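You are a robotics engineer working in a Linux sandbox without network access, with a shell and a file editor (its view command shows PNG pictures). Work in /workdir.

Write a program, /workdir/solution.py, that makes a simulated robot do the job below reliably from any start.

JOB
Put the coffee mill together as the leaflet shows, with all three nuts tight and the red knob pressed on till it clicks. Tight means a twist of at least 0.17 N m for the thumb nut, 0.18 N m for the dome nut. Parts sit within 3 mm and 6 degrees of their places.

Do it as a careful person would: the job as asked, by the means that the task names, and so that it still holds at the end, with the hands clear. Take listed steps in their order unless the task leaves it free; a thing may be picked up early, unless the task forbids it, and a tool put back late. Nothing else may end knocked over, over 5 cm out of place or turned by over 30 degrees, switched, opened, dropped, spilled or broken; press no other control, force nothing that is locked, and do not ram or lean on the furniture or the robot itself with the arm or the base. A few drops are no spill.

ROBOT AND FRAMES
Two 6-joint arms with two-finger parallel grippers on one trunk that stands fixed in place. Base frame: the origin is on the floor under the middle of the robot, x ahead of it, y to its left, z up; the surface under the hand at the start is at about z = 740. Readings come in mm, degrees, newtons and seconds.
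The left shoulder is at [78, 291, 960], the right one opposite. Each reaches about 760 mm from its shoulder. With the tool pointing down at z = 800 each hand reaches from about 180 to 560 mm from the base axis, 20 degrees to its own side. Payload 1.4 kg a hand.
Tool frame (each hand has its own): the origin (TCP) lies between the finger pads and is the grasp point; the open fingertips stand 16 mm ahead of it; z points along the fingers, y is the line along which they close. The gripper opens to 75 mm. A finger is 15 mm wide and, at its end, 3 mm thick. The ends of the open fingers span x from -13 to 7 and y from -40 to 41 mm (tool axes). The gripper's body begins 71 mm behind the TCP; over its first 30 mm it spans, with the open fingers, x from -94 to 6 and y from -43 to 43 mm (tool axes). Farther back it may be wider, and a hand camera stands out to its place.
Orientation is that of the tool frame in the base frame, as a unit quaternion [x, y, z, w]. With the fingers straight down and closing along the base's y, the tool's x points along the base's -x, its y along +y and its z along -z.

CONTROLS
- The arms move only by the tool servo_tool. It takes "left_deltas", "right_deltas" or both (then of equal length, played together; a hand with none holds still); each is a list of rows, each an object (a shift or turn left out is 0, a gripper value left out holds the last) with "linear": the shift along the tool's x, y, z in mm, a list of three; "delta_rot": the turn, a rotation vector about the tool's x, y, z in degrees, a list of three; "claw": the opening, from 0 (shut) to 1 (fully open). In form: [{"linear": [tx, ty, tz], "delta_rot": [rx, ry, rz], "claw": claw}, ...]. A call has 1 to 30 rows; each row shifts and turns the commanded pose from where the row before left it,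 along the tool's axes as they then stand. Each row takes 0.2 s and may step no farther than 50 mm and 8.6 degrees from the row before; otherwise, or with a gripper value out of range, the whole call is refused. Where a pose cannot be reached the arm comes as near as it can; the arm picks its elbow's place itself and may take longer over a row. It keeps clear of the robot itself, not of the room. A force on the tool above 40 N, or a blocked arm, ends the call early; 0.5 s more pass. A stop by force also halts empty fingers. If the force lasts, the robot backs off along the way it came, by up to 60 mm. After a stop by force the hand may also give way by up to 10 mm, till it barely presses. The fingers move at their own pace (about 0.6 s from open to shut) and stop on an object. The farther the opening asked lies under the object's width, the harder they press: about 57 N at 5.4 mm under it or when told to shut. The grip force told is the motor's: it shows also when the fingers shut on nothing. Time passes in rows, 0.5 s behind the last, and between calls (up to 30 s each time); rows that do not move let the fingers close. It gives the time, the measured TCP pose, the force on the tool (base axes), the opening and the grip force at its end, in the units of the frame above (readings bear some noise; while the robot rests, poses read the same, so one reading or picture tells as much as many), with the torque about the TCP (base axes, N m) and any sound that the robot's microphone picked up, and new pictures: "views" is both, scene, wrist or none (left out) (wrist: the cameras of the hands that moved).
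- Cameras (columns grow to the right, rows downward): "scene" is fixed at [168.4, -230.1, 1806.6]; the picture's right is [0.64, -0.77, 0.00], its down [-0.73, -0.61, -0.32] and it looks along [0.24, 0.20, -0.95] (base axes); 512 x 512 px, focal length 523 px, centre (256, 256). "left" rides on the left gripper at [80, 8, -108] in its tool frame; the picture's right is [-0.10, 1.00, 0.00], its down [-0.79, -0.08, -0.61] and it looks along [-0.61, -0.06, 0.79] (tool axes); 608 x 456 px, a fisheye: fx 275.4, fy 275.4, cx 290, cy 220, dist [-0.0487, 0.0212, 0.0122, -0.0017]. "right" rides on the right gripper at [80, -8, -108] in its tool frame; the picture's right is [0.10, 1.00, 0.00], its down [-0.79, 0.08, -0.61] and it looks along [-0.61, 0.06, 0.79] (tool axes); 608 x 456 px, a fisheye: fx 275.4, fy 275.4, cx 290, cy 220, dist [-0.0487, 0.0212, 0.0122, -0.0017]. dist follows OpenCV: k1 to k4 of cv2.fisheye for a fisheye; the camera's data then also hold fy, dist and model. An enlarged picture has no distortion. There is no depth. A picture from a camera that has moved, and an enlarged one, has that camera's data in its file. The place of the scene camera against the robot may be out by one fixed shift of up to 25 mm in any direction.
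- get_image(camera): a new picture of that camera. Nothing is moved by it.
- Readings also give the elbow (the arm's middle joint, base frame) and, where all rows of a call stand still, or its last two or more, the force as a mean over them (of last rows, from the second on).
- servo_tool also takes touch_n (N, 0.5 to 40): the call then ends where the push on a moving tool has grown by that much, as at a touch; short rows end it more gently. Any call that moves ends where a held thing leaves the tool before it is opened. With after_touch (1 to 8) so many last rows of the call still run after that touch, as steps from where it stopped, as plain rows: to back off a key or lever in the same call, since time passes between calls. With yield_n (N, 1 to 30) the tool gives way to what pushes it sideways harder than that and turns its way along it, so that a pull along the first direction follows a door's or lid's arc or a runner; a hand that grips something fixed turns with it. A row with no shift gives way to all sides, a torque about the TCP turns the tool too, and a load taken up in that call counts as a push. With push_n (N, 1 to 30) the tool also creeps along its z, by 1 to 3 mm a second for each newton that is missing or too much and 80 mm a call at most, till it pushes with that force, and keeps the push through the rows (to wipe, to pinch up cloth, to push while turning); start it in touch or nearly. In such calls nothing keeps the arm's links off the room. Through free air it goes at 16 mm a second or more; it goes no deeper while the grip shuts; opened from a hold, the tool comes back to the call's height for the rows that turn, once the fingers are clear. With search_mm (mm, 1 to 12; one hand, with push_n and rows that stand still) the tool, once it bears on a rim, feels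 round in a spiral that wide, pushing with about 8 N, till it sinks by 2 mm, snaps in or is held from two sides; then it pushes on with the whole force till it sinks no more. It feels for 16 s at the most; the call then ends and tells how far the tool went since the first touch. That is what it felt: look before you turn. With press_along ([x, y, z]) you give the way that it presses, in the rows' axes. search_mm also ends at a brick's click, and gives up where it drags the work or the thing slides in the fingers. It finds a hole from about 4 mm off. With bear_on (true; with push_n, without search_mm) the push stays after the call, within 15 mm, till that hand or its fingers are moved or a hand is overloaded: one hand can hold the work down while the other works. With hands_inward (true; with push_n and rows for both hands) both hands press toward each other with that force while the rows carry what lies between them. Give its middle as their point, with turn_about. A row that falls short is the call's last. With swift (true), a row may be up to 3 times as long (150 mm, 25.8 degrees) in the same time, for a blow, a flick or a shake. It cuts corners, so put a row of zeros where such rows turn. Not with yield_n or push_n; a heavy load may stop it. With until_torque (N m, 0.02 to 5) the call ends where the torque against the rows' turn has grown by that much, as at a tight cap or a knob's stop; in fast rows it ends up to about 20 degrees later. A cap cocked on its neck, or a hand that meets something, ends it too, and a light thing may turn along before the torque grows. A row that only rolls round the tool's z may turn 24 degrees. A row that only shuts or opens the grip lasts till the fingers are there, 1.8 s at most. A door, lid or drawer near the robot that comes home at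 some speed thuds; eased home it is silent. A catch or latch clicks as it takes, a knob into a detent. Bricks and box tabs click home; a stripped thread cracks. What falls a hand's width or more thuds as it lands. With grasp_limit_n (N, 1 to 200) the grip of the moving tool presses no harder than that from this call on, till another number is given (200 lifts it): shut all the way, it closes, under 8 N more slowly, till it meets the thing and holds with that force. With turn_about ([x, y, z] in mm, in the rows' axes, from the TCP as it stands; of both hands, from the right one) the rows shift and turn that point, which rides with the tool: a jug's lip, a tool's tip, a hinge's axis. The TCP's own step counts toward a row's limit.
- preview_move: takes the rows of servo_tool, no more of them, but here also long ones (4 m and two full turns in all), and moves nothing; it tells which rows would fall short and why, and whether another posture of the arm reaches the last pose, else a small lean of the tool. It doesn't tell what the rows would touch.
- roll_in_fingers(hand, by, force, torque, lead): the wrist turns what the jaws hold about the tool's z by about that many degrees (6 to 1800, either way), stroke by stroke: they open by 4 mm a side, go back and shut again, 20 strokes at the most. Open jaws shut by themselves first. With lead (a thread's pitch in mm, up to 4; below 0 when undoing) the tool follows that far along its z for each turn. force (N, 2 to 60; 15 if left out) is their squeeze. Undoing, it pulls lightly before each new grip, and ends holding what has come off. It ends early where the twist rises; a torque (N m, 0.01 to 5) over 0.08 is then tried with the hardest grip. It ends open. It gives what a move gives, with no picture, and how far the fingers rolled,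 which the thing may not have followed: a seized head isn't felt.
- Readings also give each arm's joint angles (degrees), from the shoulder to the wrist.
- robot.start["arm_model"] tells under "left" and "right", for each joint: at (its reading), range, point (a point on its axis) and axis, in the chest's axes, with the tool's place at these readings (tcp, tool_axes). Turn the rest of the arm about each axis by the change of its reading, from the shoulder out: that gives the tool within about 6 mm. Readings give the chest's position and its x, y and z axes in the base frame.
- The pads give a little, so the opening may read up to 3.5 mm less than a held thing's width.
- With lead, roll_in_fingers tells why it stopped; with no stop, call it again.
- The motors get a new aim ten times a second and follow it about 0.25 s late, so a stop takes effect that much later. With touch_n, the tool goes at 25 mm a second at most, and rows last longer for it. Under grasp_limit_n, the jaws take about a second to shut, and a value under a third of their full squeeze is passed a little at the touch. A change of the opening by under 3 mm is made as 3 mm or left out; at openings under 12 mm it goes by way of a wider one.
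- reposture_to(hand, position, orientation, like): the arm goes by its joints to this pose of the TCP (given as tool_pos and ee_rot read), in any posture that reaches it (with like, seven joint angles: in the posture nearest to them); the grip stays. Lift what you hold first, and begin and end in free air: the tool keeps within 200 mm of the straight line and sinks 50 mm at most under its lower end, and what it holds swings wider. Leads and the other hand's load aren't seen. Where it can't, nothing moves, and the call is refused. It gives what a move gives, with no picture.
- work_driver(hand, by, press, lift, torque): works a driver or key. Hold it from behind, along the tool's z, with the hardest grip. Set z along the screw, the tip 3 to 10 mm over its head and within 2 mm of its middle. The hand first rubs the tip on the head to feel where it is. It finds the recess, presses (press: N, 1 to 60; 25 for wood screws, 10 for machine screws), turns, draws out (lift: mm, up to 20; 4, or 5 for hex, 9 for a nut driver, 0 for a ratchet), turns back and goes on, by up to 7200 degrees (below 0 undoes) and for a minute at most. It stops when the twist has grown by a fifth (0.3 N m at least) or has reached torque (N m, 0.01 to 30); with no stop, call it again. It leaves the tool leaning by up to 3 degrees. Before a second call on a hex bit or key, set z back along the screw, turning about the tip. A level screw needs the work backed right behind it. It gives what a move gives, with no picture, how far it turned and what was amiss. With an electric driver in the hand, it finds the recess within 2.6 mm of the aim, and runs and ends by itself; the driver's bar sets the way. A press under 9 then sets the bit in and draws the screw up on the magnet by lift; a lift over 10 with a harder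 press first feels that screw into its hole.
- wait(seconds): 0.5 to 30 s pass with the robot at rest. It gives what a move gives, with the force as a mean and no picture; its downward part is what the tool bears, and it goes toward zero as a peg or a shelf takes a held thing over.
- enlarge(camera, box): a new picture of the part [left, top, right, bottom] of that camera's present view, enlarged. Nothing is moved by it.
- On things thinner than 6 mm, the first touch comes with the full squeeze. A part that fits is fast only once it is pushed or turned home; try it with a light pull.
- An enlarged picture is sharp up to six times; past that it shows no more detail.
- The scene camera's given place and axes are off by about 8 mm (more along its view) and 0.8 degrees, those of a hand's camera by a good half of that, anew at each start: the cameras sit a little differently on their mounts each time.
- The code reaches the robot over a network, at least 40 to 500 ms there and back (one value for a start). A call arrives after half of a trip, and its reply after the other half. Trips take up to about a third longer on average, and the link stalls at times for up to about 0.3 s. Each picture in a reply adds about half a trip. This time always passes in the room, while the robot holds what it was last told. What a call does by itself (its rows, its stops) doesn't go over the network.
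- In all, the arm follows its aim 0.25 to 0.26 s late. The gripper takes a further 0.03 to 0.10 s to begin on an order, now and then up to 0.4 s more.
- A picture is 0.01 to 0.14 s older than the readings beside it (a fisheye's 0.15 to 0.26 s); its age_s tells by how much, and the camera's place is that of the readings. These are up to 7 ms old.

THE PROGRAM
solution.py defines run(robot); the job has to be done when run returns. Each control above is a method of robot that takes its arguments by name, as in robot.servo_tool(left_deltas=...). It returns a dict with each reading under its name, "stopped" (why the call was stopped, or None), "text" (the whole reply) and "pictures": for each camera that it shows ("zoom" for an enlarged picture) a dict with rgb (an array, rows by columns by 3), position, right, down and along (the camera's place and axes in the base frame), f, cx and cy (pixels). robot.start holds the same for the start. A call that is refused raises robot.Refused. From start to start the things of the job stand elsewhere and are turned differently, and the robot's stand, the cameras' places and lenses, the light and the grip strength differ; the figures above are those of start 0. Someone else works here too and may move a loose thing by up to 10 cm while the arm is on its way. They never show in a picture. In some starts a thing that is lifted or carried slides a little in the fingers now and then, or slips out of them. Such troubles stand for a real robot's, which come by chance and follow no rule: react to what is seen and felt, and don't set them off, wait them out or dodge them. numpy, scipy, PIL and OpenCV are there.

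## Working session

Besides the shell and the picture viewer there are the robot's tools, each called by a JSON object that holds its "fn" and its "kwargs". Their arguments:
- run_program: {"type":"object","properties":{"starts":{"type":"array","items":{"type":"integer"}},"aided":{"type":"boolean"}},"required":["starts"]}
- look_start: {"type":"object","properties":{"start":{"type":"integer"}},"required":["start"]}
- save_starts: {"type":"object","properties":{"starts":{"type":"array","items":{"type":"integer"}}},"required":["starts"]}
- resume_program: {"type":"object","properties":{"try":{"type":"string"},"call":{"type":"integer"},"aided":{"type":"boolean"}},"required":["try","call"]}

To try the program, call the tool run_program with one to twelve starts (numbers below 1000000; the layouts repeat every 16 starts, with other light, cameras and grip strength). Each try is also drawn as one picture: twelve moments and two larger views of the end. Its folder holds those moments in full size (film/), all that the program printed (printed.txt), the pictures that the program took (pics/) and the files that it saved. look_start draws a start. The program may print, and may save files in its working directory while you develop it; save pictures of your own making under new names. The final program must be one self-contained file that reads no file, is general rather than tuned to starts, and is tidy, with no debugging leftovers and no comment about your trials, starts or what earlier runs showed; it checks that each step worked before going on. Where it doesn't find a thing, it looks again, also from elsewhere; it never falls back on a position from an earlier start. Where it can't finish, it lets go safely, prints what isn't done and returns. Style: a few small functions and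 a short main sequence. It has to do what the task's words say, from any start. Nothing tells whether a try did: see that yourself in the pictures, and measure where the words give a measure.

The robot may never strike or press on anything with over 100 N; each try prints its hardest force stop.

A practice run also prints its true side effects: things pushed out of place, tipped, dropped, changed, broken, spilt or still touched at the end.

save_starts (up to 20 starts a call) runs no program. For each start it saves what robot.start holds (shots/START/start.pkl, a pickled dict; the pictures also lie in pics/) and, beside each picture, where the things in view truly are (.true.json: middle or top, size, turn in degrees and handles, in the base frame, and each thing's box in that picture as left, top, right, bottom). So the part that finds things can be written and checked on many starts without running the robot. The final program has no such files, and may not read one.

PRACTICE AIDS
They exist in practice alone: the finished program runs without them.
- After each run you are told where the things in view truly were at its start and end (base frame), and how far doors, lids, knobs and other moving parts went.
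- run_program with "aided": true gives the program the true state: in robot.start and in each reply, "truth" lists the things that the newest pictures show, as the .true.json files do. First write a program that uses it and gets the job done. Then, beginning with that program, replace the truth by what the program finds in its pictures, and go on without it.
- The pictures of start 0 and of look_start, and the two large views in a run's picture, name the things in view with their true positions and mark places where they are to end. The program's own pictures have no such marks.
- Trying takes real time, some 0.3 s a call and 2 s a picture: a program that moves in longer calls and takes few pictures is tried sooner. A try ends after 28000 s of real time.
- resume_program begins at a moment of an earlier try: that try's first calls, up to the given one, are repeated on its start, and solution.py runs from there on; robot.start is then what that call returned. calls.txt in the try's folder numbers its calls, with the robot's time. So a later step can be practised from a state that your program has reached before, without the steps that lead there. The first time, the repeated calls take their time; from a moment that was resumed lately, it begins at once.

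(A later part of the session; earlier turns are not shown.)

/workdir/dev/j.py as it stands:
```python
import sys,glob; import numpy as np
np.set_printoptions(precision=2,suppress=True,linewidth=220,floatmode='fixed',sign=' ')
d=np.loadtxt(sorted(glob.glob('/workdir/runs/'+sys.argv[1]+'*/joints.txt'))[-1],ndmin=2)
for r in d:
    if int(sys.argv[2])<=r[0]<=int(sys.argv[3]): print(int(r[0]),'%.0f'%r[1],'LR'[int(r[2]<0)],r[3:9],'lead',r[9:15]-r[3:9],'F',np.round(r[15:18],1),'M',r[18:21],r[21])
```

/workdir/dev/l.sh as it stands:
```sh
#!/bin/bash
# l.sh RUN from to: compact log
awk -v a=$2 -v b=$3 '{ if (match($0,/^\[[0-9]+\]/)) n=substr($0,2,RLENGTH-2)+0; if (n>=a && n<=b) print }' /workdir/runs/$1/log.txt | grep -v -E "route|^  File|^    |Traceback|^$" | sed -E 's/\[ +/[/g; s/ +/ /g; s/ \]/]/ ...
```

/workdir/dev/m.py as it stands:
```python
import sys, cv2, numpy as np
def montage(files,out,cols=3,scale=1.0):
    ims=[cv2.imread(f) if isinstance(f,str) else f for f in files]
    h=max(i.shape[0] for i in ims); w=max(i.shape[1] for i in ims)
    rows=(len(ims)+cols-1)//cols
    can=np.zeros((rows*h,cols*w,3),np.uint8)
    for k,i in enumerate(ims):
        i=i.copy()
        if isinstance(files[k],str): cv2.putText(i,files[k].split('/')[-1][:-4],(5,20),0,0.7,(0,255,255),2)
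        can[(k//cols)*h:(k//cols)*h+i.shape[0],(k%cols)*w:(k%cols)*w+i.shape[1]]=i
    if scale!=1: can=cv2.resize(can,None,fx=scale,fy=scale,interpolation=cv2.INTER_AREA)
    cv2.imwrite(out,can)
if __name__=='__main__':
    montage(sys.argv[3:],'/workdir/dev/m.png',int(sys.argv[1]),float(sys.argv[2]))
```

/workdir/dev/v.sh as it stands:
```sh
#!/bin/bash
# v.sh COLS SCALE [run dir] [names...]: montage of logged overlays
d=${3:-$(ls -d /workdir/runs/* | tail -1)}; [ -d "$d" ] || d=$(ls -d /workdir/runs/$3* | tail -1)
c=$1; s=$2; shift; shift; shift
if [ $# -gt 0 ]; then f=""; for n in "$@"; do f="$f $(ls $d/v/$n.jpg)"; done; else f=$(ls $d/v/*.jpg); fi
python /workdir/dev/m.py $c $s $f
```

View /workdir/dev/m.png

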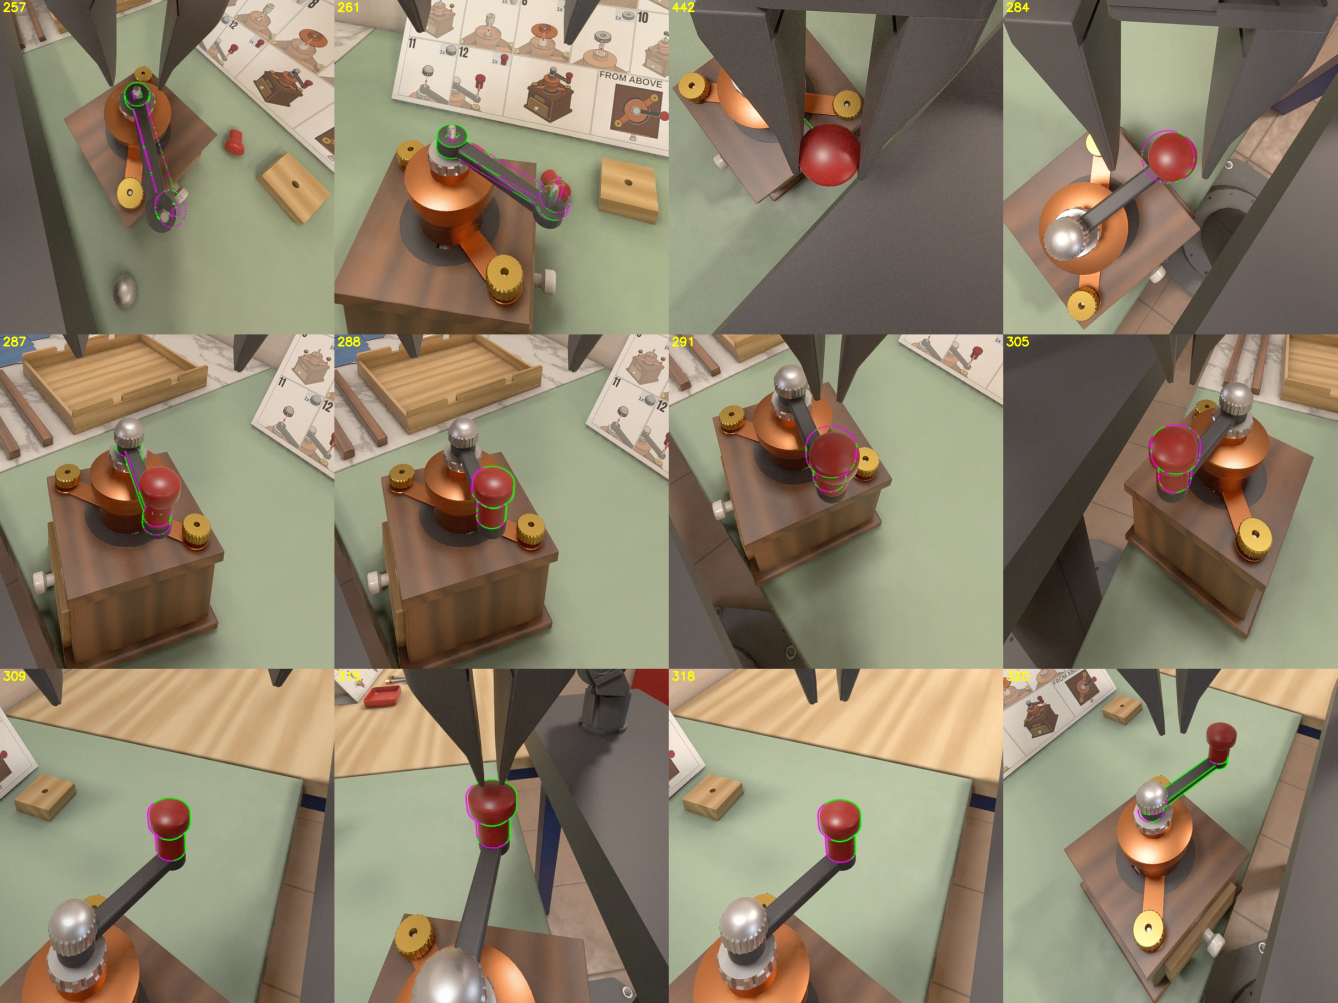

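```bash
cd /workdir/dev; W=150 ./l.sh 036_start24 195 335 | grep -v "refit mill"; echo;  W=150 ./l.sh 036_start24 538 660 | grep -v "refit mill" | tail -42
```

```text
[198] refit spindle #47 0.85 d[-0.3 -0.1 0.2 0.1 -0.2 -0.6] at [262.2 -70.7 834.1] lean 1.2
[198] miss [-0.07 -2.07 14.46 0.81 -0.68 -0.11]
[201] refit spindle #49 0.84 d[-0.1 -0 0.1 0.1 -0.2 -0.4] at [261.3 -69 835.2] lean 1.5
[201] miss [0.02 -0.25 15.67 1.15 -1 -2.73]
[202] lower 4 [-0.67 -0.53 0.62 0.16 0.62 -0.44]
[203] lower -2 [0.71 -0.42 0.13 0.29 -0.11 -0.42]
[207] mounted spindle #51 0.85 d[-0.9 0.5 1.8 -0.2 -0.3 0.7] at [260 -69 821.3] lean 0.3 [0.12 -0.13 1.91 0.05 -0.38 0.24]
== checkpoint 2 207
== done spindle clock None
[207] fetch ring burr left 24.0
[212] locate ring burr #52 0.72 d[0.1 -0.8 -0.1 -0 -0.4 1] at [480.6 97 740.6] lean 0.5
[216] locate ring burr #53 0.70 d[-0.1 0.1 0.1 -0.1 -0.3 -0.6] at [480.6 96.9 740.7] lean 0.6
[220] shut ring burr 40.9 [0.34 0.15 0.53 -0.56 -0.55 -0.27]
[222] slipped ring burr #54 0.70 d[-0.8 0.8 -0.6 -0.3 0.3 -9.5] at [475.9 97.6 749.5] lean 1.6
[222] refit ring burr #55 0.69 d[-0.8 0.7 -0.6 -0.2 0.3 1.2] at [475.9 97.7 749.5] lean 1.7
[224] slipped ring burr #57 0.83 d[0 -0.1 -0.1 -0.3 1.1 -9.4] at [257.4 -64.6 936] lean 1.4
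[224] refit ring burr #58 0.80 d[-0.3 0.3 -0.4 0.2 0.5 0.8] at [257.5 -65.1 935.7] lean 1.5
[224] miss [4.89 -1.06 105.5 -1.18 -0.64 0.94]
[233] slipped ring burr #60 0.68 d[-2 1.8 -2.3 -2.4 3.2 -10.4] at [263.7 -69.3 841] lean 3.4
[233] refit ring burr #61 0.73 d[0.3 -0.5 0.5 -0.4 -0 0.8] at [261.3 -66.9 843.8] lean 0.6
[233] miss [0.31 -0.41 13.46 0.02 -0.23 1.1]
[234] lower 3 [0.78 -1.24 9.57 0.07 -0.02 0.33]
[235] lower 3 [0.37 -0.9 9.55 0.04 0.01 0.28]
[236] lower 3 [-0.35 0.89 9.37 0.5 0.21 -0]
[237] lower 3 [-0.96 1.8 8.95 0.8 0.4 0.06]
[241] slipped ring burr #63 0.68 d[-3.9 5.3 -4.7 -1.1 3.6 -9.5] at [264.8 -72.8 838.8] lean 3.4
[241] refit ring burr #64 0.74 d[-0.1 0.2 -0.1 -0 -0.1 0.1] at [261.3 -67 843.4] lean 0.5
[241] miss [-0.66 -1.14 13.56 -0.15 -0.06 -0.29]
[250] slipped ring burr #66 0.71 d[-0.8 0.8 -0.8 0.2 2.1 -10.2] at [261.6 -69.3 841.8] lean 1.4
[250] refit ring burr #67 0.73 d[-0.1 -0 0 0.7 0.8 0.5] at [260.9 -68.4 842.7] lean 0.8
[250] miss [-0.53 0.44 12.69 0.84 0.5 0.32]
[251] lower 3 [-0.15 0.08 9.53 0.53 0.22 0.2]
[252] lower 3 [-1.58 1.31 9.64 0.54 0.36 0.2]
[253] lower 3 [-1.72 1.23 9.54 0.54 0.43 0.03]
[254] lower 3 [-2.68 2.37 9.78 0.77 0.62 0.04]
[258] slipped ring burr #69 0.75 d[-0.2 0.3 -0.2 -0.1 0.2 -0.4] at [260.8 -68.3 842.1] lean 0.4
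[258] refit ring burr #70 0.75 d[-0.1 0.1 -0 -0.1 0.1 -0.4] at [260.7 -68.1 842.2] lean 0.5
[258] miss [-0.07 -0.1 11.96 0.16 -0.04 0.13]
[259] lower 3 [-0.61 0.42 9.54 0.37 0.18 0.09]
[260] lower 3 [-1.36 1.16 9.41 0.38 0.22 0.03]
[261] lower 3 [-1.4 1.14 9 0.55 0.4 0]
[262] lower 3 [-1.48 1.52 8.85 0.68 0.42 -0.01]
Held up: the ring burr does not go in.
[262] !! the ring burr does not go in <assemble <lambda> mount enter>
[266] carry ring burr left 22.19 23.14 [285 87.5 740] 0.0
[268] slipped ring burr #71 0.67 d[0.1 0.1 -0.1 -0.1 -0.2 -1.2] at [282.1 90.1 761.6] lean 0.9
[268] refit ring burr #72 0.67 d[0.1 0.1 -0.1 -0.1 -0.2 -1.1] at [282.1 90.1 761.5] lean 0.9
[275] locate ring burr #73 0.71 d[1.6 -2 0.5 0.2 0 -2.7] at [283.7 89.6 740.5] lean 0.2
[277] case case #74 0.94 d[-1.3 -0.8 0.3 -0.3 -0 0.6] at [261.3 -67 740.3] lean 0.3
[277] fetch ring burr right 16.0
[282] locate ring burr #75 0.75 d[-3 2.4 -0.7 0.2 -0.3 0.6] at [286.2 86.7 739.8] lean 0.4
[285] locate ring burr #76 0.77 d[1.2 -0.9 0.4 0.3 0 1.2] at [285.2 87.8 740.2] lean 0.7
[288] shut ring burr 40.3 [-0.68 -0.09 -0.21 -0.67 0 0.51]
[290] slipped ring burr #77 0.71 d[-0.7 -0.2 -1.1 -0.2 2.7 -0.4] at [286.3 87.3 754.4] lean 2.7
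[290] refit ring burr #78 0.74 d[0.1 -0.2 0.1 0.4 0.2 -0.3] at [285.1 87.4 755.7] lean 1.3
[292] slipped ring burr #80 0.77 d[-0.6 0.4 -1 1.9 2.2 -8.9] at [263 -69.4 938.9] lean 3.0
[292] refit ring burr #81 0.79 d[0.2 -0.2 0.6 -0.8 -0.4 -0.5] at [262 -68 940.6] lean 0.9
[292] miss [-3.62 0.12 108.85 -0.34 -0.37 -0.41]
[299] refit ring burr #83 0.82 d[0.1 -0 0.3 -0.4 0.2 1.2] at [258.1 -66.9 845.5] lean 0.9
[299] miss [2.2 -0.88 14.47 -1.36 0.15 1.09]
[302] refit ring burr #85 0.82 d[-0 -0 0.1 0 0.2 -0.2] at [260 -68.3 844.4] lean 0.5
[302] miss [0.02 -0.18 13.45 -0.28 0.73 -0.73]
[303] lower 3 [2.48 -1.79 9.88 -0.81 -0.61 -0.46]
[304] lower 3 [2.43 -1.76 9.58 -0.61 -0.84 -0.33]
[305] lower 3 [2.31 -1.85 9.8 -0.67 -0.8 -0.25]
[306] lower 3 [2.32 -1.85 9.75 -0.67 -0.8 -0.24]
[308] slipped ring burr #87 0.79 d[-4.5 1.3 -2.9 6.8 23.3 -0.8] at [268.4 -73 841.1] lean 24.2
[308] refit ring burr #88 0.79 d[0 -0.1 0.2 0.2 0.5 -0.3] at [260.3 -68.8 843.3] lean 0.8
[308] miss [-1.9 1.04 12.56 0.24 0.83 -0.55]
[316] refit ring burr #90 0.82 d[-0 0 0 -0.3 0.2 0.9] at [259 -67.3 843.7] lean 0.5
[316] miss [1.5 -1.14 12.97 -0.54 0.84 1.46]
[318] refit ring burr #92 0.81 d[-0 -0.1 -0 0.2 0.1 -0.2] at [260.1 -68.8 842.9] lean 1.3
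[318] miss [-2.02 1.23 12 0.38 1.26 0.25]
[319] lower 3 [1.07 -1.98 10.25 -0.64 -0.13 -0.04]
[320] lower 3 [1.42 -1.77 9.84 -0.64 -0.26 0.07]
[321] lower 3 [1.51 -1.75 9.94 -0.85 -0.28 -0.04]
[322] lower 3 [1.24 -2.01 10 -0.65 -0.49 -0]
[325] refit ring burr #94 0.81 d[-0.1 0.2 -0.1 0.4 0.8 -0.2] at [259 -67.4 843.4] lean 1.1
[325] miss [0.65 -0.5 12.23 0.55 0.71 0.45]
[327] refit ring burr #96 0.81 d[0 -0.1 0 -0.2 0 0.6] at [259.8 -67.7 843.5] lean 0.9
[327] miss [-1.2 0.4 12.29 0.36 0.81 0.65]
[329] refit ring burr #98 0.82 d[-0.1 0.1 0 -0 0.2 0.5] at [258.9 -67.1 844.1] lean 0.9
[329] miss [0.08 -0.86 13.28 0.28 0.53 0.36]
[330] lower 3 [1.41 -2.68 10.52 -1.01 -0.34 0.01]
[331] lower 3 [1.6 -2.5 10.2 -0.84 -0.52 0.01]
[332] lower 3 [1.65 -2.5 10.26 -0.9 -0.43 -0.09]
[333] lower 3 [1.6 -2.56 10.19 -0.81 -0.52 -0.09]
Held up: the ring burr does not go in.
[333] !! the ring burr does not go in <assemble <lambda> mount enter>

[579] lower 3 [-0.36 2.2 7.72 0.14 0.04 0.62]
[580] lower 3 [0.22 1.77 7.29 0.49 -0.31 0.27]
[581] lower 3 [0.51 1.26 3.3 0.39 -0.27 0.19]
[582] lower -2 [0.21 1.09 2.56 0.31 -0.17 0.2]
[583] lower -2 [1.75 1.58 2.65 0.4 -0.59 0.14]
[584] lower -2 [2.02 1.53 2.64 0.42 -0.54 0.23]
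[585] lower -2 [1.85 1.91 2.43 0.37 -0.43 0.25]
[589] mounted ring burr #186 0.94 d[-2 -1.5 -1.7 -0.4 0 0] at [260.9 -67.7 830.5] lean 0.5 [-0.1 0.32 0.67 -0.04 -0.39 0.25]
== checkpoint 3 589
== done ring burr clock None
[589] fetch hopper left 16.0
[594] locate hopper #187 0.85 d[-0.7 -0.4 -0.2 0.1 0.1 -0.1] at [401.6 128.6 740.9] lean 0.2
[597] locate hopper #188 0.82 d[-0.3 0.1 -0.3 0.1 -0.1 -0.2] at [401.5 128.3 740.6] lean 0.2
[601] shut hopper 65.4 [-0.53 0.02 0.42 0.46 -0.64 0]
[603] slipped hopper #189 0.80 d[-0.3 -0.2 -0.2 0 0.2 0.1] at [402.4 127.5 761.7] lean 0.6
[603] refit hopper #190 0.80 d[-0.2 -0.1 -0.1 0.1 0.1 0.1] at [402.3 127.6 761.8] lean 0.5
[605] refit hopper #192 0.83 d[0 0.1 0.2 -0.2 0.1 0.2] at [261.8 -67.3 942.8] lean 0.2
[605] miss [-1.03 0.79 102.15 -0.36 0.16 0.1]
[608] refit hopper #194 0.85 d[0 0.1 0 0 -0 -0] at [263.2 -66.8 903.2] lean 0.3
[608] miss [2.16 -0.26 63.19 0.05 0.17 0.11]
[610] refit hopper #196 0.85 d[-0 -0 0 0 0 -0] at [261.5 -67.8 903.3] lean 0.6
[610] miss [0.41 -0.2 63.45 0.09 0.72 -0]
[611] lower 53 [0.65 0.84 50.71 0.27 0.06 -0.16]
[616] refit hopper #198 0.83 d[0.2 0.2 0.1 0.3 -0.1 -0.1] at [261.1 -67.5 854.8] lean 0.4
[616] miss [-0.33 0.16 14.5 0.2 -0.04 -0.21]
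[617] lower 5 [-0.28 0.12 5.13 -0.06 0.01 -0.01]
[618] lower -2 [-0.16 0.63 0.53 -0.04 0.01 -0.01]
[622] mounted hopper #200 0.84 d[0.1 -0.1 -0.2 -0.4 -0.2 0.2] at [260 -67.8 840.1] lean 0.2 [0.03 0.35 0.31 -0.42 -0.22 0.18]
== checkpoint 4 622
== done hopper clock None
[624] mounted hopper #202 0.87 d[-0.3 0.1 0.2 -0.7 -0.3 -0] at [260.4 -68 840.3] lean 0.3 [-0.15 0.25 0.17 -0.67 -0.27 0.18]
[624] carry thumb nut right 0.0 0.12 [397.31 -125.07 740] 0.0
[629] locate thumb nut #203 0.80 d[-0.5 0.9 0.5 -0.1 0.1 -0.3] at [323.6 -242.8 741.5] lean 0.1
[632] locate thumb nut #204 0.81 d[0.1 0.4 0.2 0.1 0.2 -0.4] at [324 -242.7 741.7] lean 0.2
[637] shut thumb nut 23.6 [0.68 0.03 0.03 0.03 -0.33 0.67]
[639] refit thumb nut #205 0.86 d[0.2 0.2 -0.2 0 0.1 -0] at [327.7 -242.8 762.9] lean 0.4
[641] refit thumb nut #206 0.87 d[0.1 -0 -0.1 -0 0 0] at [397.3 -126.1 763.9] lean 0.2
[647] locate thumb nut #207 0.79 d[-0.6 -0.6 1.1 -0.1 0 -0] at [397 -125.9 741.1] lean 0.1
[647] fetch thumb nut left 0.0
[653] locate thumb nut #208 0.79 d[0.3 -3.7 -0.1 -0.1 0.1 -0.1] at [398.5 -129.3 741.1] lean 0.2
Held up: the left arm can't reach there.
[653] !! the left arm can't reach there <assemble screw_thumb_nut __init__ __init__ fetch pick_up take approach move follow>
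```

```bash
cd /workdir/dev; ./v.sh 4 0.55 036_start24 052 053 058 061 067 070 075 076 083 085 098 186
```

```text
(no output)
```

View /workdir/dev/m.png

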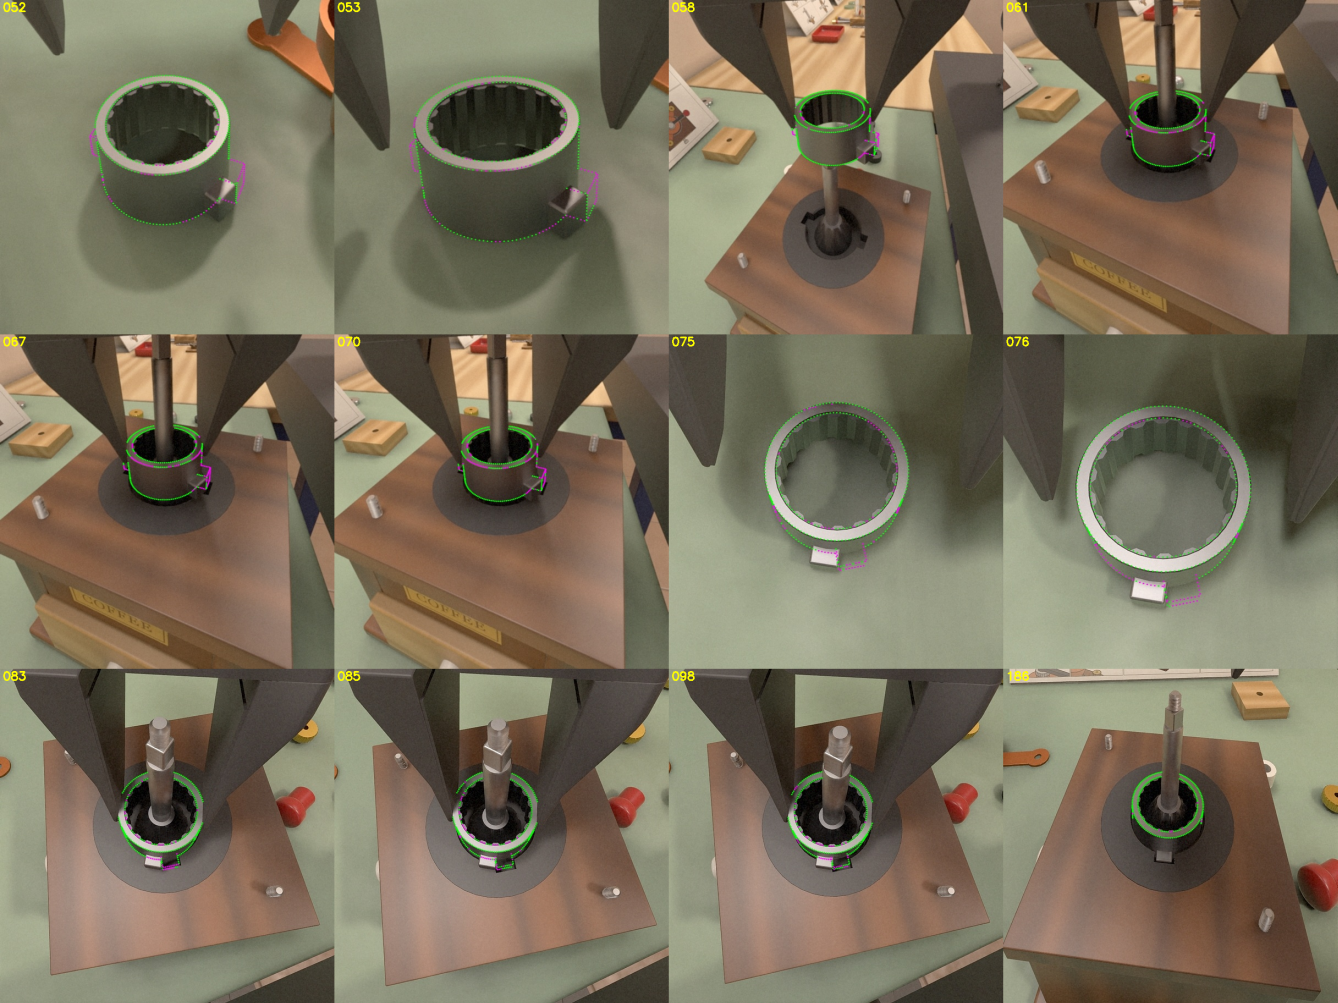

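```bash
cd /workdir/dev; W=170 ./l.sh 036_start31 0 95 | grep -E "found|inspected|surround|stand|carry|skim"; echo; W=170 ./l.sh 036_start31 695 760; echo; W=170 ./l.sh 036_start23 0 140 | grep -E "found|inspected|surround|stand|carry|skim|locate";  W=170 ./l.sh 036_start23 750 790; ls ../runs/036_start31; cat ../runs/036_start31/printed.txt | tail -30 | cut -c1-400
```

```text
[43] surroundings [262.5 -350 817.5 292.5] [649.36 -27.35] 9.31
[45] inspected block #1 0.95 d[0 0 -0 0 0 0] at [595.3 -176.7 740.5] lean 0.4 [607.5 -180 740]
[47] inspected collar #2 0.90 d[-0 -0 -0 0 0 0] at [732.3 -294.4 739.3] lean 0.2 [732.5 -297.5 740]
[49] inspected knob #3 0.71 d[0 -0 0 0 0 0] at [386.9 -82.1 748.4] lean 77.9 [372.5 -70 740]
[51] inspected knob #4 0.65 d[-0 -0 0 -0 -0 0] at [387.7 -80.1 748.6] lean 77.8 [375.64 -68.55 740]
[53] inspected thumb nut #5 0.70 d[0 0 -0 -0 0 0] at [358.7 -204.2 740.6] lean 0.1 [360 -205 740]
[55] inspected thumb nut #6 0.76 d[0 -0 0 0 0 0] at [358.7 -203.5 740.8] lean 0.1 [358.94 -204.21 740]
[57] inspected crank #7 0.85 d[0 -0 0 0 -0 0] at [459.8 -236 740.1] lean 0.2 [450 -297.5 740]
[59] inspected dome nut #8 0.60 d[-0 -0 -0 -0 0 0] at [408.7 -123.4 740.5] lean 0.0 [407.5 -125 740]
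[61] inspected dome nut #9 0.62 d[-0 0 -0 -0 -0 -0] at [412.4 -117 739.5] lean 0.0 [408.93 -123.43 740]
[64] inspected drawer #10 0.90 d[-0 0 -0 -0 0 0] at [321.1 83 739.6] lean 0.4 [382.5 97.5 740]
[66] inspected lid #11 0.92 d[-0 0 -0 -0 -0 0] at [639.8 242.2 740] lean 0.0 [640 245 740]
[68] inspected hopper #12 0.82 d[-0 -0 0 -0 -0 0] at [534 194.2 740] lean 0.5 [537.5 195 740]
[70] inspected thumb nut #13 0.80 d[-0 -0 0 -0 0 0] at [356.4 -7.8 740.7] lean 0.0 [355 -12.5 740]
[72] inspected ring burr #14 0.83 d[-0 -0 -0 0 -0 0] at [400 259.6 738.8] lean 0.2 [417.5 265 740]
[75] inspected spindle #15 0.84 d[-0 -0 -0 -0 -0 0] at [450.6 -294.6 739.9] lean 0.1 [450 -297.5 740]
[77] inspected bush #16 0.93 d[0 -0 -0 -0 0 -0] at [522.2 -144.9 741] lean 0.2 [525 -145 740]
[77] stand [522.67 -12.35] -119.1 False []
[77] skim right 1 24.0 [44.3 -4.32 109.26] [522.67 -12.35] -119.1
[89] skimmed [9.59 -5.76 6.14 -1.61 -1.28 0.23]
[95] stand [516.29 -20.65] -119.86 True ['thumb nut']
[95] carry thumb nut left 0.0 0.01 [325.1 192.32 740] 0.0

[697] locate collar #196 0.92 d[5.3 -4.5 0.9 -0.1 -0.1 -0.4] at [737.6 -298.8 740.2] lean 0.2
[707] locate collar #197 0.43 d[17.3 4.2 1.2 0 0 0.1] at [754.9 -294.7 741.5] lean 0.2
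Held up: the collar is not where it was.
[707] !! the collar is not where it was <assemble mount __init__ fetch pick_up take approach locate>
[715] case case #198 0.96 d[-0.7 -0.5 0.6 -0.3 -0 0.1] at [352.2 97.2 740.6] lean 0.3
[734] inspected collar #199 0.93 d[0 0 -0 0 0 0] at [735.3 -292.1 739.8] lean 0.4 [735 -297.5 740]
[734] collar 0.93 [735.25 -292.09 744.1] 0.36
[734] fetch collar right 48.0
[738] locate collar #200 0.92 d[8.4 -6.3 3 -0 -0.3 -1.3] at [743.7 -298.4 742.8] lean 0.6
Held up: the right arm can't reach there.
[738] !! the right arm can't reach there <assemble mount __init__ fetch pick_up take approach move follow>
[746] case case #201 0.95 d[0.2 0.7 0.3 -0 -0.4 0.1] at [352.1 96.4 740.3] lean 0.4
Held up: no grip serves for the collar.
[746] !! no grip serves for the collar <assemble mount __init__ fetch carry>
[753] case case #202 0.95 d[1 -0 0 -0.5 0 -0.3] at [351 96.2 740] lean 0.5
Held up: no grip serves for the collar.
[753] !! no grip serves for the collar <assemble mount __init__ fetch carry>
[760] case case #203 0.95 d[-1.4 0.7 0.3 -0.1 -0.4 0.3] at [352.2 96.3 740.3] lean 0.4
Held up: no grip serves for the collar.
[760] !! no grip serves for the collar <assemble mount __init__ fetch carry>

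[51] surroundings [140 -300 677.5 347.5] [482.5 15] -20.26
[53] inspected block #1 0.98 d[-0 -0 -0 0 0 0] at [413.8 -127 742.1] lean 0.4 [420 -125 740]
[55] inspected spindle #2 0.89 d[-0 -0 0 0 -0 -0] at [451 -26.3 740.3] lean 0.2 [435 -7.5 740]
[57] inspected collar #3 0.80 d[-0 -0 -0 -0 -0 -0] at [210.4 -106.7 739.9] lean 0.1 [210 -105 740]
[59] inspected knob #4 0.77 d[0 0 0 -0 -0 -0] at [253 -216.6 748.9] lean 77.8 [270 -227.5 740]
[61] inspected thumb nut #5 0.73 d[0 -0 0 0 0 0] at [248.4 -157.8 740.6] lean 0.0 [250 -157.5 740]
[63] inspected thumb nut #6 0.78 d[-0 -0 0 0 -0 0] at [247.8 -158 740.8] lean 0.1 [248.59 -157.82 740]
[66] inspected crank #7 0.87 d[0 0 0 -0 -0 0] at [213.9 -217.6 739.8] lean 0.3 [212.5 -217.5 740]
[69] inspected thumb nut #8 0.71 d[-0 -0 0 0 0 -0] at [344.8 -135.1 740.6] lean 0.0 [347.5 -135 740]
[71] inspected thumb nut #9 0.79 d[0 0 0 -0 -0 0] at [344.3 -134.7 740.8] lean 0.0 [345.02 -135.11 740]
[73] inspected dome nut #10 0.72 d[0 -0 0 0 -0 -0] at [401.6 -226.2 740] lean 0.0 [402.5 -227.5 740]
[75] inspected dome nut #11 0.71 d[0 -0 0 -0 0 0] at [401.4 -226.9 740.7] lean 0.1 [401.79 -226.24 740]
[77] inspected bush #12 0.95 d[-0 0 -0 -0 0 -0] at [541.4 -238.2 742.1] lean 0.4 [545 -240 740]
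[79] inspected drawer #13 0.93 d[0 -0 -0 0 0 -0] at [171 178.6 738.9] lean 0.3 [182.5 200 740]
[82] inspected hopper #14 0.92 d[-0 0 0 0 0 0] at [344.1 226.5 741.1] lean 0.4 [350 225 740]
[84] inspected lid #15 0.97 d[-0 -0 0 -0 -0 0] at [447 294.3 741.1] lean 0.0 [450 295 740]
[86] inspected ring burr #16 0.89 d[0 -0 0 0 0 0] at [431.2 164.7 740.9] lean 0.2 [417.5 170 740]
[86] stand [300.45 36.62] -155.02 False []
[86] skim right 1 0.0 [0 -44.3 108] [300.45 36.62] -155.02
[101] !! the right arm was held up: stopped in row 19 (right hand): the held thing left the tool; the commanded pose is now the measured one <assemble insert_drawer stand
[108] stand [248.67 18.17] -162.51 False []
[108] skim left 1 0.11 [-0.02 -44.29 108] [248.67 18.17] -162.51
[128] skimmed [-3.24 11.54 14.58 1.67 0.38 -0.14]
[134] stand [254.41 16.1] -161.12 True []
[134] carry drawer left 0.0 0.29 [367.86 108.25 740] 0.0
[139] locate drawer #23 0.31 d[-21.6 36.2 0.2 0.1 0 0.3] at [182.5 219.1 738.8] lean 0.2
[139] !! the drawer is not where it was <assemble insert_drawer __init__ fetch carry pick_up take approach locate>
[751] shut knob 26.3 [0.25 0.38 0.21 -0.41 -0.13 0.18]
[753] refit knob #206 0.86 d[0.4 1.9 -0.3 -0.2 0.1 -0] at [254.1 -216.6 770.9] lean 77.4
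[755] refit knob #207 0.85 d[-0 -0.3 0.1 -0 0 0] at [297.1 -214.2 775.2] lean 77.9
[761] locate knob #208 0.76 d[-0.1 -1.4 -0.4 0.2 -0 -0] at [297.9 -214.4 748.1] lean 78.0
Held up: no grip serves for the crank.
[761] !! no grip serves for the crank <assemble mount_crank __init__ fetch carry>
[768] case case #209 0.90 d[-0.7 0.9 -0.4 -0.1 -0.3 0] at [255.7 14.8 739.6] lean 0.3
[770] refit mill #210 0.83 d[0.1 -0.3 -0 0.3 -0.2 0] at [255.4 14.6 739.6] lean 0.5
[770] base spindle #211 0.87 d[-0.5 -0.4 -0.1 0.4 -0.5 -1.9] at [256.2 14.9 819.3] lean 0.4
[770] square square #212 0.86 d[-0 0 -0 0 -0 -0] at [256.2 14.9 819.3] lean 0.5
[770] fetch crank left 16.0
[775] locate crank #213 0.76 d[-1.4 5.3 0.7 0 -0.1 -0.2] at [216.1 -222.8 740.4] lean 0.3
Held up: the left arm can't reach there.
[775] !! the left arm can't reach there <assemble mount_crank __init__ fetch pick_up take approach move follow>
[783] case case #214 0.91 d[-1.2 -1.5 -0.1 -0.3 0.2 0.4] at [256.1 16.7 739.9] lean 0.3
[785] refit mill #215 0.67 d[-0.2 0.5 0.8 0.2 -0.5 -0.5] at [256 15.9 740.7] lean 0.4
[785] base spindle #216 0.72 d[-0.2 0.4 -0 -0.4 -0.2 0.8] at [256.8 15.7 820.3] lean 0.4
[785] square square #217 0.78 d[0.1 -0.2 -0 -0 -0 3] at [256.7 15.7 820.3] lean 0.4
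Held up: no grip serves for the crank.
[785] !! no grip serves for the crank <assemble mount_crank __init__ fetch carry>
0.pkl
1.pkl
2.pkl
3.pkl
4.pkl
5.pkl
6.pkl
7.pkl
8.pkl
calls.txt
film
film.png
joints.txt
log.txt
pics
printed.txt
solution.py
v
[707] !! the collar is not where it was <assemble mount __init__ fetch pick_up take approach locate>
[738] !! the right arm can't reach there <assemble mount __init__ fetch pick_up take approach move follow>
[746] !! no grip serves for the collar <assemble mount __init__ fetch carry>
[753] !! no grip serves for the collar <assemble mount __init__ fetch carry>
[760] !! no grip serves for the collar <assemble mount __init__ fetch carry>
[767] !! no grip serves for the collar <assemble mount __init__ fetch carry>
[774] !! no grip serves for the collar <assemble mount __init__ fetch carry>
['Stopped, as it went wrong too often. Not done: collar, crank, dome nut, knob, last check.\n'] cpu 226
```

```bash
cd /workdir/dev; grep -h "locate bush" ../runs/036_start22/log.txt ../runs/036_start23/log.txt | cut -c1-150; grep -h -E "fetch bush|carry bush" ../runs/036_start22/log.txt ../runs/036_start23/log.txt | cut -c1-150;  grep -h -E "(locate|inspected|fetch|carry) dome" ../runs/036_start27/log.txt | cut -c1-150| head -30
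```

```text
[673] locate bush #161 found 0.08 moved [ 3.5 33.7 -0.   0.   0.   0. ] at [552.6 207.7 740.3] lean 0.1
[709] locate bush #166 found 0.97 moved [ 2.4 -5.5 -0.2 -0.4  0.1 -0. ] at [560.3 268.1 739.9] lean 0.2
[712] locate bush #167 found 0.20 moved [ 6.6 -0.2 -0.1  0.1  0.1 -0.4] at [566.9 268.  739.9] lean 0.2
[747] locate bush #172 found 0.79 moved [-5.  -0.3  1.4 -0.3 -0.4 -0. ] at [551.1 283.2 750.6] lean 89.4
[754] locate bush #173 found 0.76 moved [ 3.3 -0.2 -0.9  0.5  0.1  0. ] at [552.2 286.4 750.5] lean 89.9
[772] locate bush #176 found 0.82 moved [-1.6  0.4  1.2 -0.3 -0.4 -0. ] at [377.6 -37.7 750.4] lean 89.4
[778] locate bush #177 found 0.87 moved [-0.1 -0.4 -0.6  0.1  0.   0. ] at [378.  -37.2 750.1] lean 89.5
[782] locate bush #178 found 0.91 moved [-1.  -0.3 -0.3  0.3  0.3  0. ] at [377.4 -36.3 749.8] lean 89.9
[590] locate bush #151 found 0.96 moved [ 3.6 -0.2  1.  -0.2  0.  -1.6] at [ 545.  -238.4  743.1] lean 0.4
[593] locate bush #152 found 0.94 moved [ 0.1  0.  -0.5  0.   0.   0.1] at [ 545.1 -238.3  742.7] lean 0.4
[628] locate bush #157 found 0.95 moved [ 0.1 -3.2  0.3  0.3  0.3  2.8] at [ 542.6 -238.7  742.4] lean 0.6
[632] locate bush #158 found 0.85 moved [-0.1 -2.6 -0.1  0.3  0.2  1.5] at [ 542.5 -241.2  742.2] lean 1.0
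[669] fetch bush left 0.0
[705] fetch bush left 0.0
[743] carry bush left 32.0 32.0 [379.5  -37.97 750.05] 89.7
[772] fetch bush left 42.0
[585] fetch bush right 0.0
[623] fetch bush right 40.0
[108] inspected dome nut #14 found 0.45 moved [ 0. -0. -0.  0. -0.  0.] at [ 338.  -365.1  752.4] lean 90.2 [ 370. -350.  740.]
[122] inspected dome nut #15 found 0.49 moved [-0.  0. -0. -0. -0.  0.] at [ 440.2 -364.8  752.3] lean 90.1 [ 470. -350.  740.]
[127] inspected dome nut #16 found 0.45 moved [ 0.  0.  0. -0. -0. -0.] at [303.9 327.7 752.4] lean 90.2 [320. 300. 740.]
[133] inspected dome nut #17 found 0.46 moved [ 0. -0.  0. -0.  0. -0.] at [391.7 300.  752.3] lean 90.1 [370. 300. 740.]
[143] inspected dome nut #18 found 0.47 moved [-0. -0. -0. -0. -0. -0.] at [421.3 313.6 739.9] lean 0.1 [420. 300. 740.]
[151] inspected dome nut #19 found 0.52 moved [-0. -0.  0.  0.  0. -0.] at [447.  329.3 752.4] lean 90.1 [470. 300. 740.]
[159] inspected dome nut #20 found 0.51 moved [ 0.  0. -0. -0. -0. -0.] at [541.3 311.9 752.4] lean 90.0 [520. 300. 740.]
[161] inspected dome nut #21 found 0.49 moved [-0.  0.  0. -0.  0. -0.] at [532.2 315.9 752.4] lean 89.9 [533.03 315.01 740.  ]
[171] inspected dome nut #22 found 0.45 moved [-0. -0. -0.  0.  0.  0.] at [597.  292.6 752.4] lean 90.1 [570. 300. 740.]
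[282] inspected dome nut #39 found 0.76 moved [ 0.  0.  0.  0. -0.  0.] at [ 180.3 -145.3  740.6] lean 0.1 [ 175. -145.  740.]
[288] carry dome nut right 16.0 16.06 [394.89 -89.81 740.  ] 0.0
[293] locate dome nut #41 found 1.00 moved [-3.1  0.3  0.   0.   0.  -0. ] at [ 177.2 -145.1  740.6] lean 0.1
[320] inspected dome nut #43 found 0.67 moved [ 0. -0. -0.  0.  0.  0.] at [ 180.  -145.   740.8] lean 0.2 [ 177.5 -145.   740. ]
[322] inspected dome nut #44 found 0.71 moved [ 0. -0. -0.  0.  0.  0.] at [ 178.9 -144.5  740.9] lean 0.1 [ 180.26 -145.07  740.  ]
[322] carry dome nut left 8.0 8.1 [395.17 -89.86 740.  ] 0.0
[329] locate dome nut #45 found 0.00 moved [-39.  -29.8   0.1   0.    0.    0. ] at [ 139.8 -174.2  740.9] lean 0.1
[356] inspected dome nut #47 found 0.72 moved [ 0. -0. -0. -0. -0. -0.] at [ 180.8 -145.   740.3] lean 0.2 [ 175. -145.  740.]
[358] inspected dome nut #48 found 0.70 moved [ 0. -0. -0.  0. -0.  0.] at [ 179.9 -144.6  740.9] lean 0.3 [ 181.03 -145.01  740.  ]
[358] carry dome nut left 8.0 8.0 [395.17 -89.86 740.  ] 0.0
[363] locate dome nut #49 found 0.00 moved [-39.3 -29.8   0.1   0.   -0.    0. ] at [ 140.5 -174.3  740.9] lean 0.3
[389] inspected dome nut #51 found 0.78 moved [-0.  0.  0. -0.  0. -0.] at [ 180.5 -145.   740.4] lean 0.2 [ 175. -145.  740.]
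[1151] carry dome nut right 16.0 15.91 [264.78 122.5  740.  ] 0.0
[1156] locate dome nut #285 found 0.00 moved [-41.4 -28.5   0.1  -0.    0.   -0. ] at [ 139.2 -173.4  740.4] lean 0.2
[1184] inspected dome nut #287 found 0.77 moved [-0.  0.  0. -0.  0. -0.] at [ 179.7 -144.4  740.4] lean 0.2 [ 177.5 -147.5  740. ]
[1186] carry dome nut right 16.0 15.97 [264.78 122.5  740.  ] 0.0
[1190] locate dome nut #290 found 0.00 moved [-41.4 -28.3   0.1  -0.    0.   -0. ] at [ 138.2 -172.7  740.4] lean 0.2
[1217] inspected dome nut #292 found 0.81 moved [ 0. -0. -0. -0. -0.  0.] at [ 180.2 -144.8  740.5] lean 0.3 [ 177.5 -142.5  740. ]
[1219] carry dome nut left 16.0 15.93 [264.8  122.43 740.  ] 0.0
[1225] locate dome nut #295 found 0.91 moved [-1.9  1.9  0.  -0.  -0.   0. ] at [ 178.3 -142.9  740.6] lean 0.2
[1236] locate dome nut #296 found 0.00 moved [-20.   -8.5   0.   -0.    0.   -0. ] at [ 158.3 -151.4  740.6] lean 0.2
```

```bash
cd /workdir/dev; R=/workdir/runs; python m.py 3 0.6 $R/036_start31/v/196.jpg $R/036_start31/v/197.jpg $R/036_start31/v/200.jpg; python j.py 036_start31 694 708 | cut -c1-200
```

```text
694 1339 L [20.09 -5.16 94.84 80.32 -0.14  0.04] lead [-0.13  0.05 -0.20 -0.12  0.18 -0.09] F [-0.40  0.30  0.00] M [-0.02  0.03  0.04] 42.9
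695 1344 R [ 0.32 74.48 36.53 23.69  0.61 -1.20] lead [-0.12  0.14  1.55 -0.46 -0.39  0.18] F [ 3.00 -0.40  0.80] M [ 0.06  0.00  0.08] 48.3
696 1345 R [ 0.32 74.74 35.94 24.03  0.57 -1.30] lead [-0.12 -0.12  2.15 -0.79 -0.35  0.28] F [ 5.40 -0.60  0.40] M [ 0.04  0.03  0.02] 48.3
698 1347 R [-0.25 76.05 32.51 25.28  0.54 -0.73] lead [ 0.02  1.27 -0.05  0.75 -0.06  0.05] F [ 2.30  0.90  1.60] M [ 0.01 -0.04  0.05] 48.3
699 1348 R [-0.15 78.26 32.97 25.85 -0.21 -0.38] lead [ 0.02 -1.50  0.83 -0.65 -0.38 -0.18] F [-2.10 -0.80 -0.70] M [ 0.02 -0.01  0.06] 48.3
700 1349 R [-0.10 78.00 32.67 25.76 -0.86 -0.41] lead [ 0.07 -0.76 -0.05  0.01  0.21  0.07] F [ 1.40 -0.60 -1.20] M [-0.04 -0.01 -0.02] 48.3
701 1350 R [-0.06 77.92 32.36 26.40 -0.94 -1.17] lead [ 0.07 -0.76 -0.04 -0.18  0.09  0.06] F [ 0.20 -0.40 -0.40] M [-0.03  0.00  0.01] 48.3
702 1352 R [-0.02 78.48 31.43 26.77 -1.07 -1.16] lead [ 0.08 -0.98  0.23 -0.47  0.16  0.03] F [ 1.50  0.80 -0.90] M [ 0.06  0.03  0.07] 48.3
703 1353 R [-0.03 78.90 30.94 28.19 -0.69 -1.18] lead [ 0.13 -1.29  0.25 -1.04  0.03  0.06] F [-6.50 -0.20 -0.90] M [-0.04 -0.01 -0.01] 48.3
704 1354 R [ 0.01 79.89 28.55 29.00 -0.74 -0.95] lead [ 0.08 -1.52  1.08 -1.02  0.08  0.06] F [ 0.40  0.00 -1.40] M [-0.01  0.01  0.03] 48.3
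705 1355 R [-0.01 78.58 29.66 28.80 -0.73 -0.94] lead [ 0.14  0.19 -1.25  0.39  0.01  0.03] F [-1.40 -1.30 -0.70] M [ 0.02  0.00  0.03] 48.3
706 1357 R [-0.18 80.52 34.80 21.36  0.55 -0.65] lead [-0.06  0.08 -0.80 -0.14 -0.10 -0.06] F [-4.50  0.20  1.40] M [ 0.03  0.06  0.02] 48.3
708 1358 L [20.05 -5.26 94.88 80.25 -0.04  0.07] lead [-0.09  0.15 -0.24 -0.04  0.08 -0.12] F [-0.40 -0.50 -0.70] M [-0.01  0.00 -0.02] 42.9
```

View /workdir/dev/m.png

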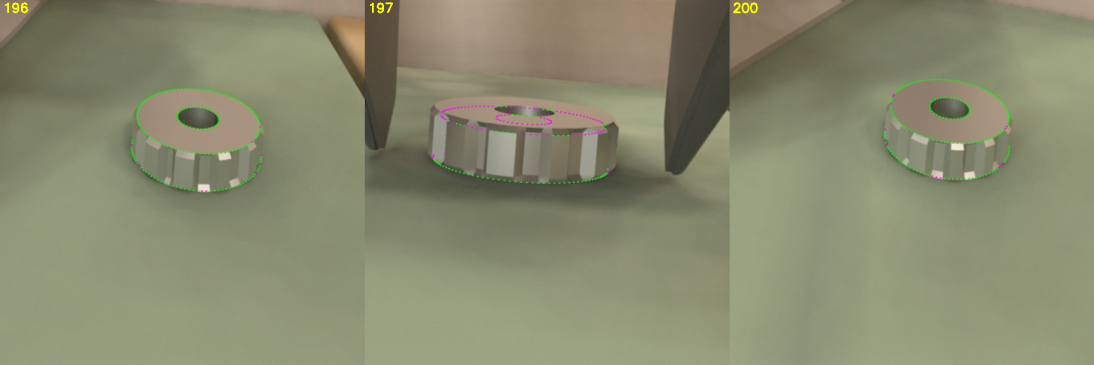

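```bash
cd /workdir/dev; R=/workdir/runs; python m.py 4 0.55 $R/036_start27/v/{039,041,045,285,295,296}.jpg $R/036_start22/v/{161,166,167}.jpg $R/036_start23/v/{152,157,158}.jpg
```

```text
(no output)
```

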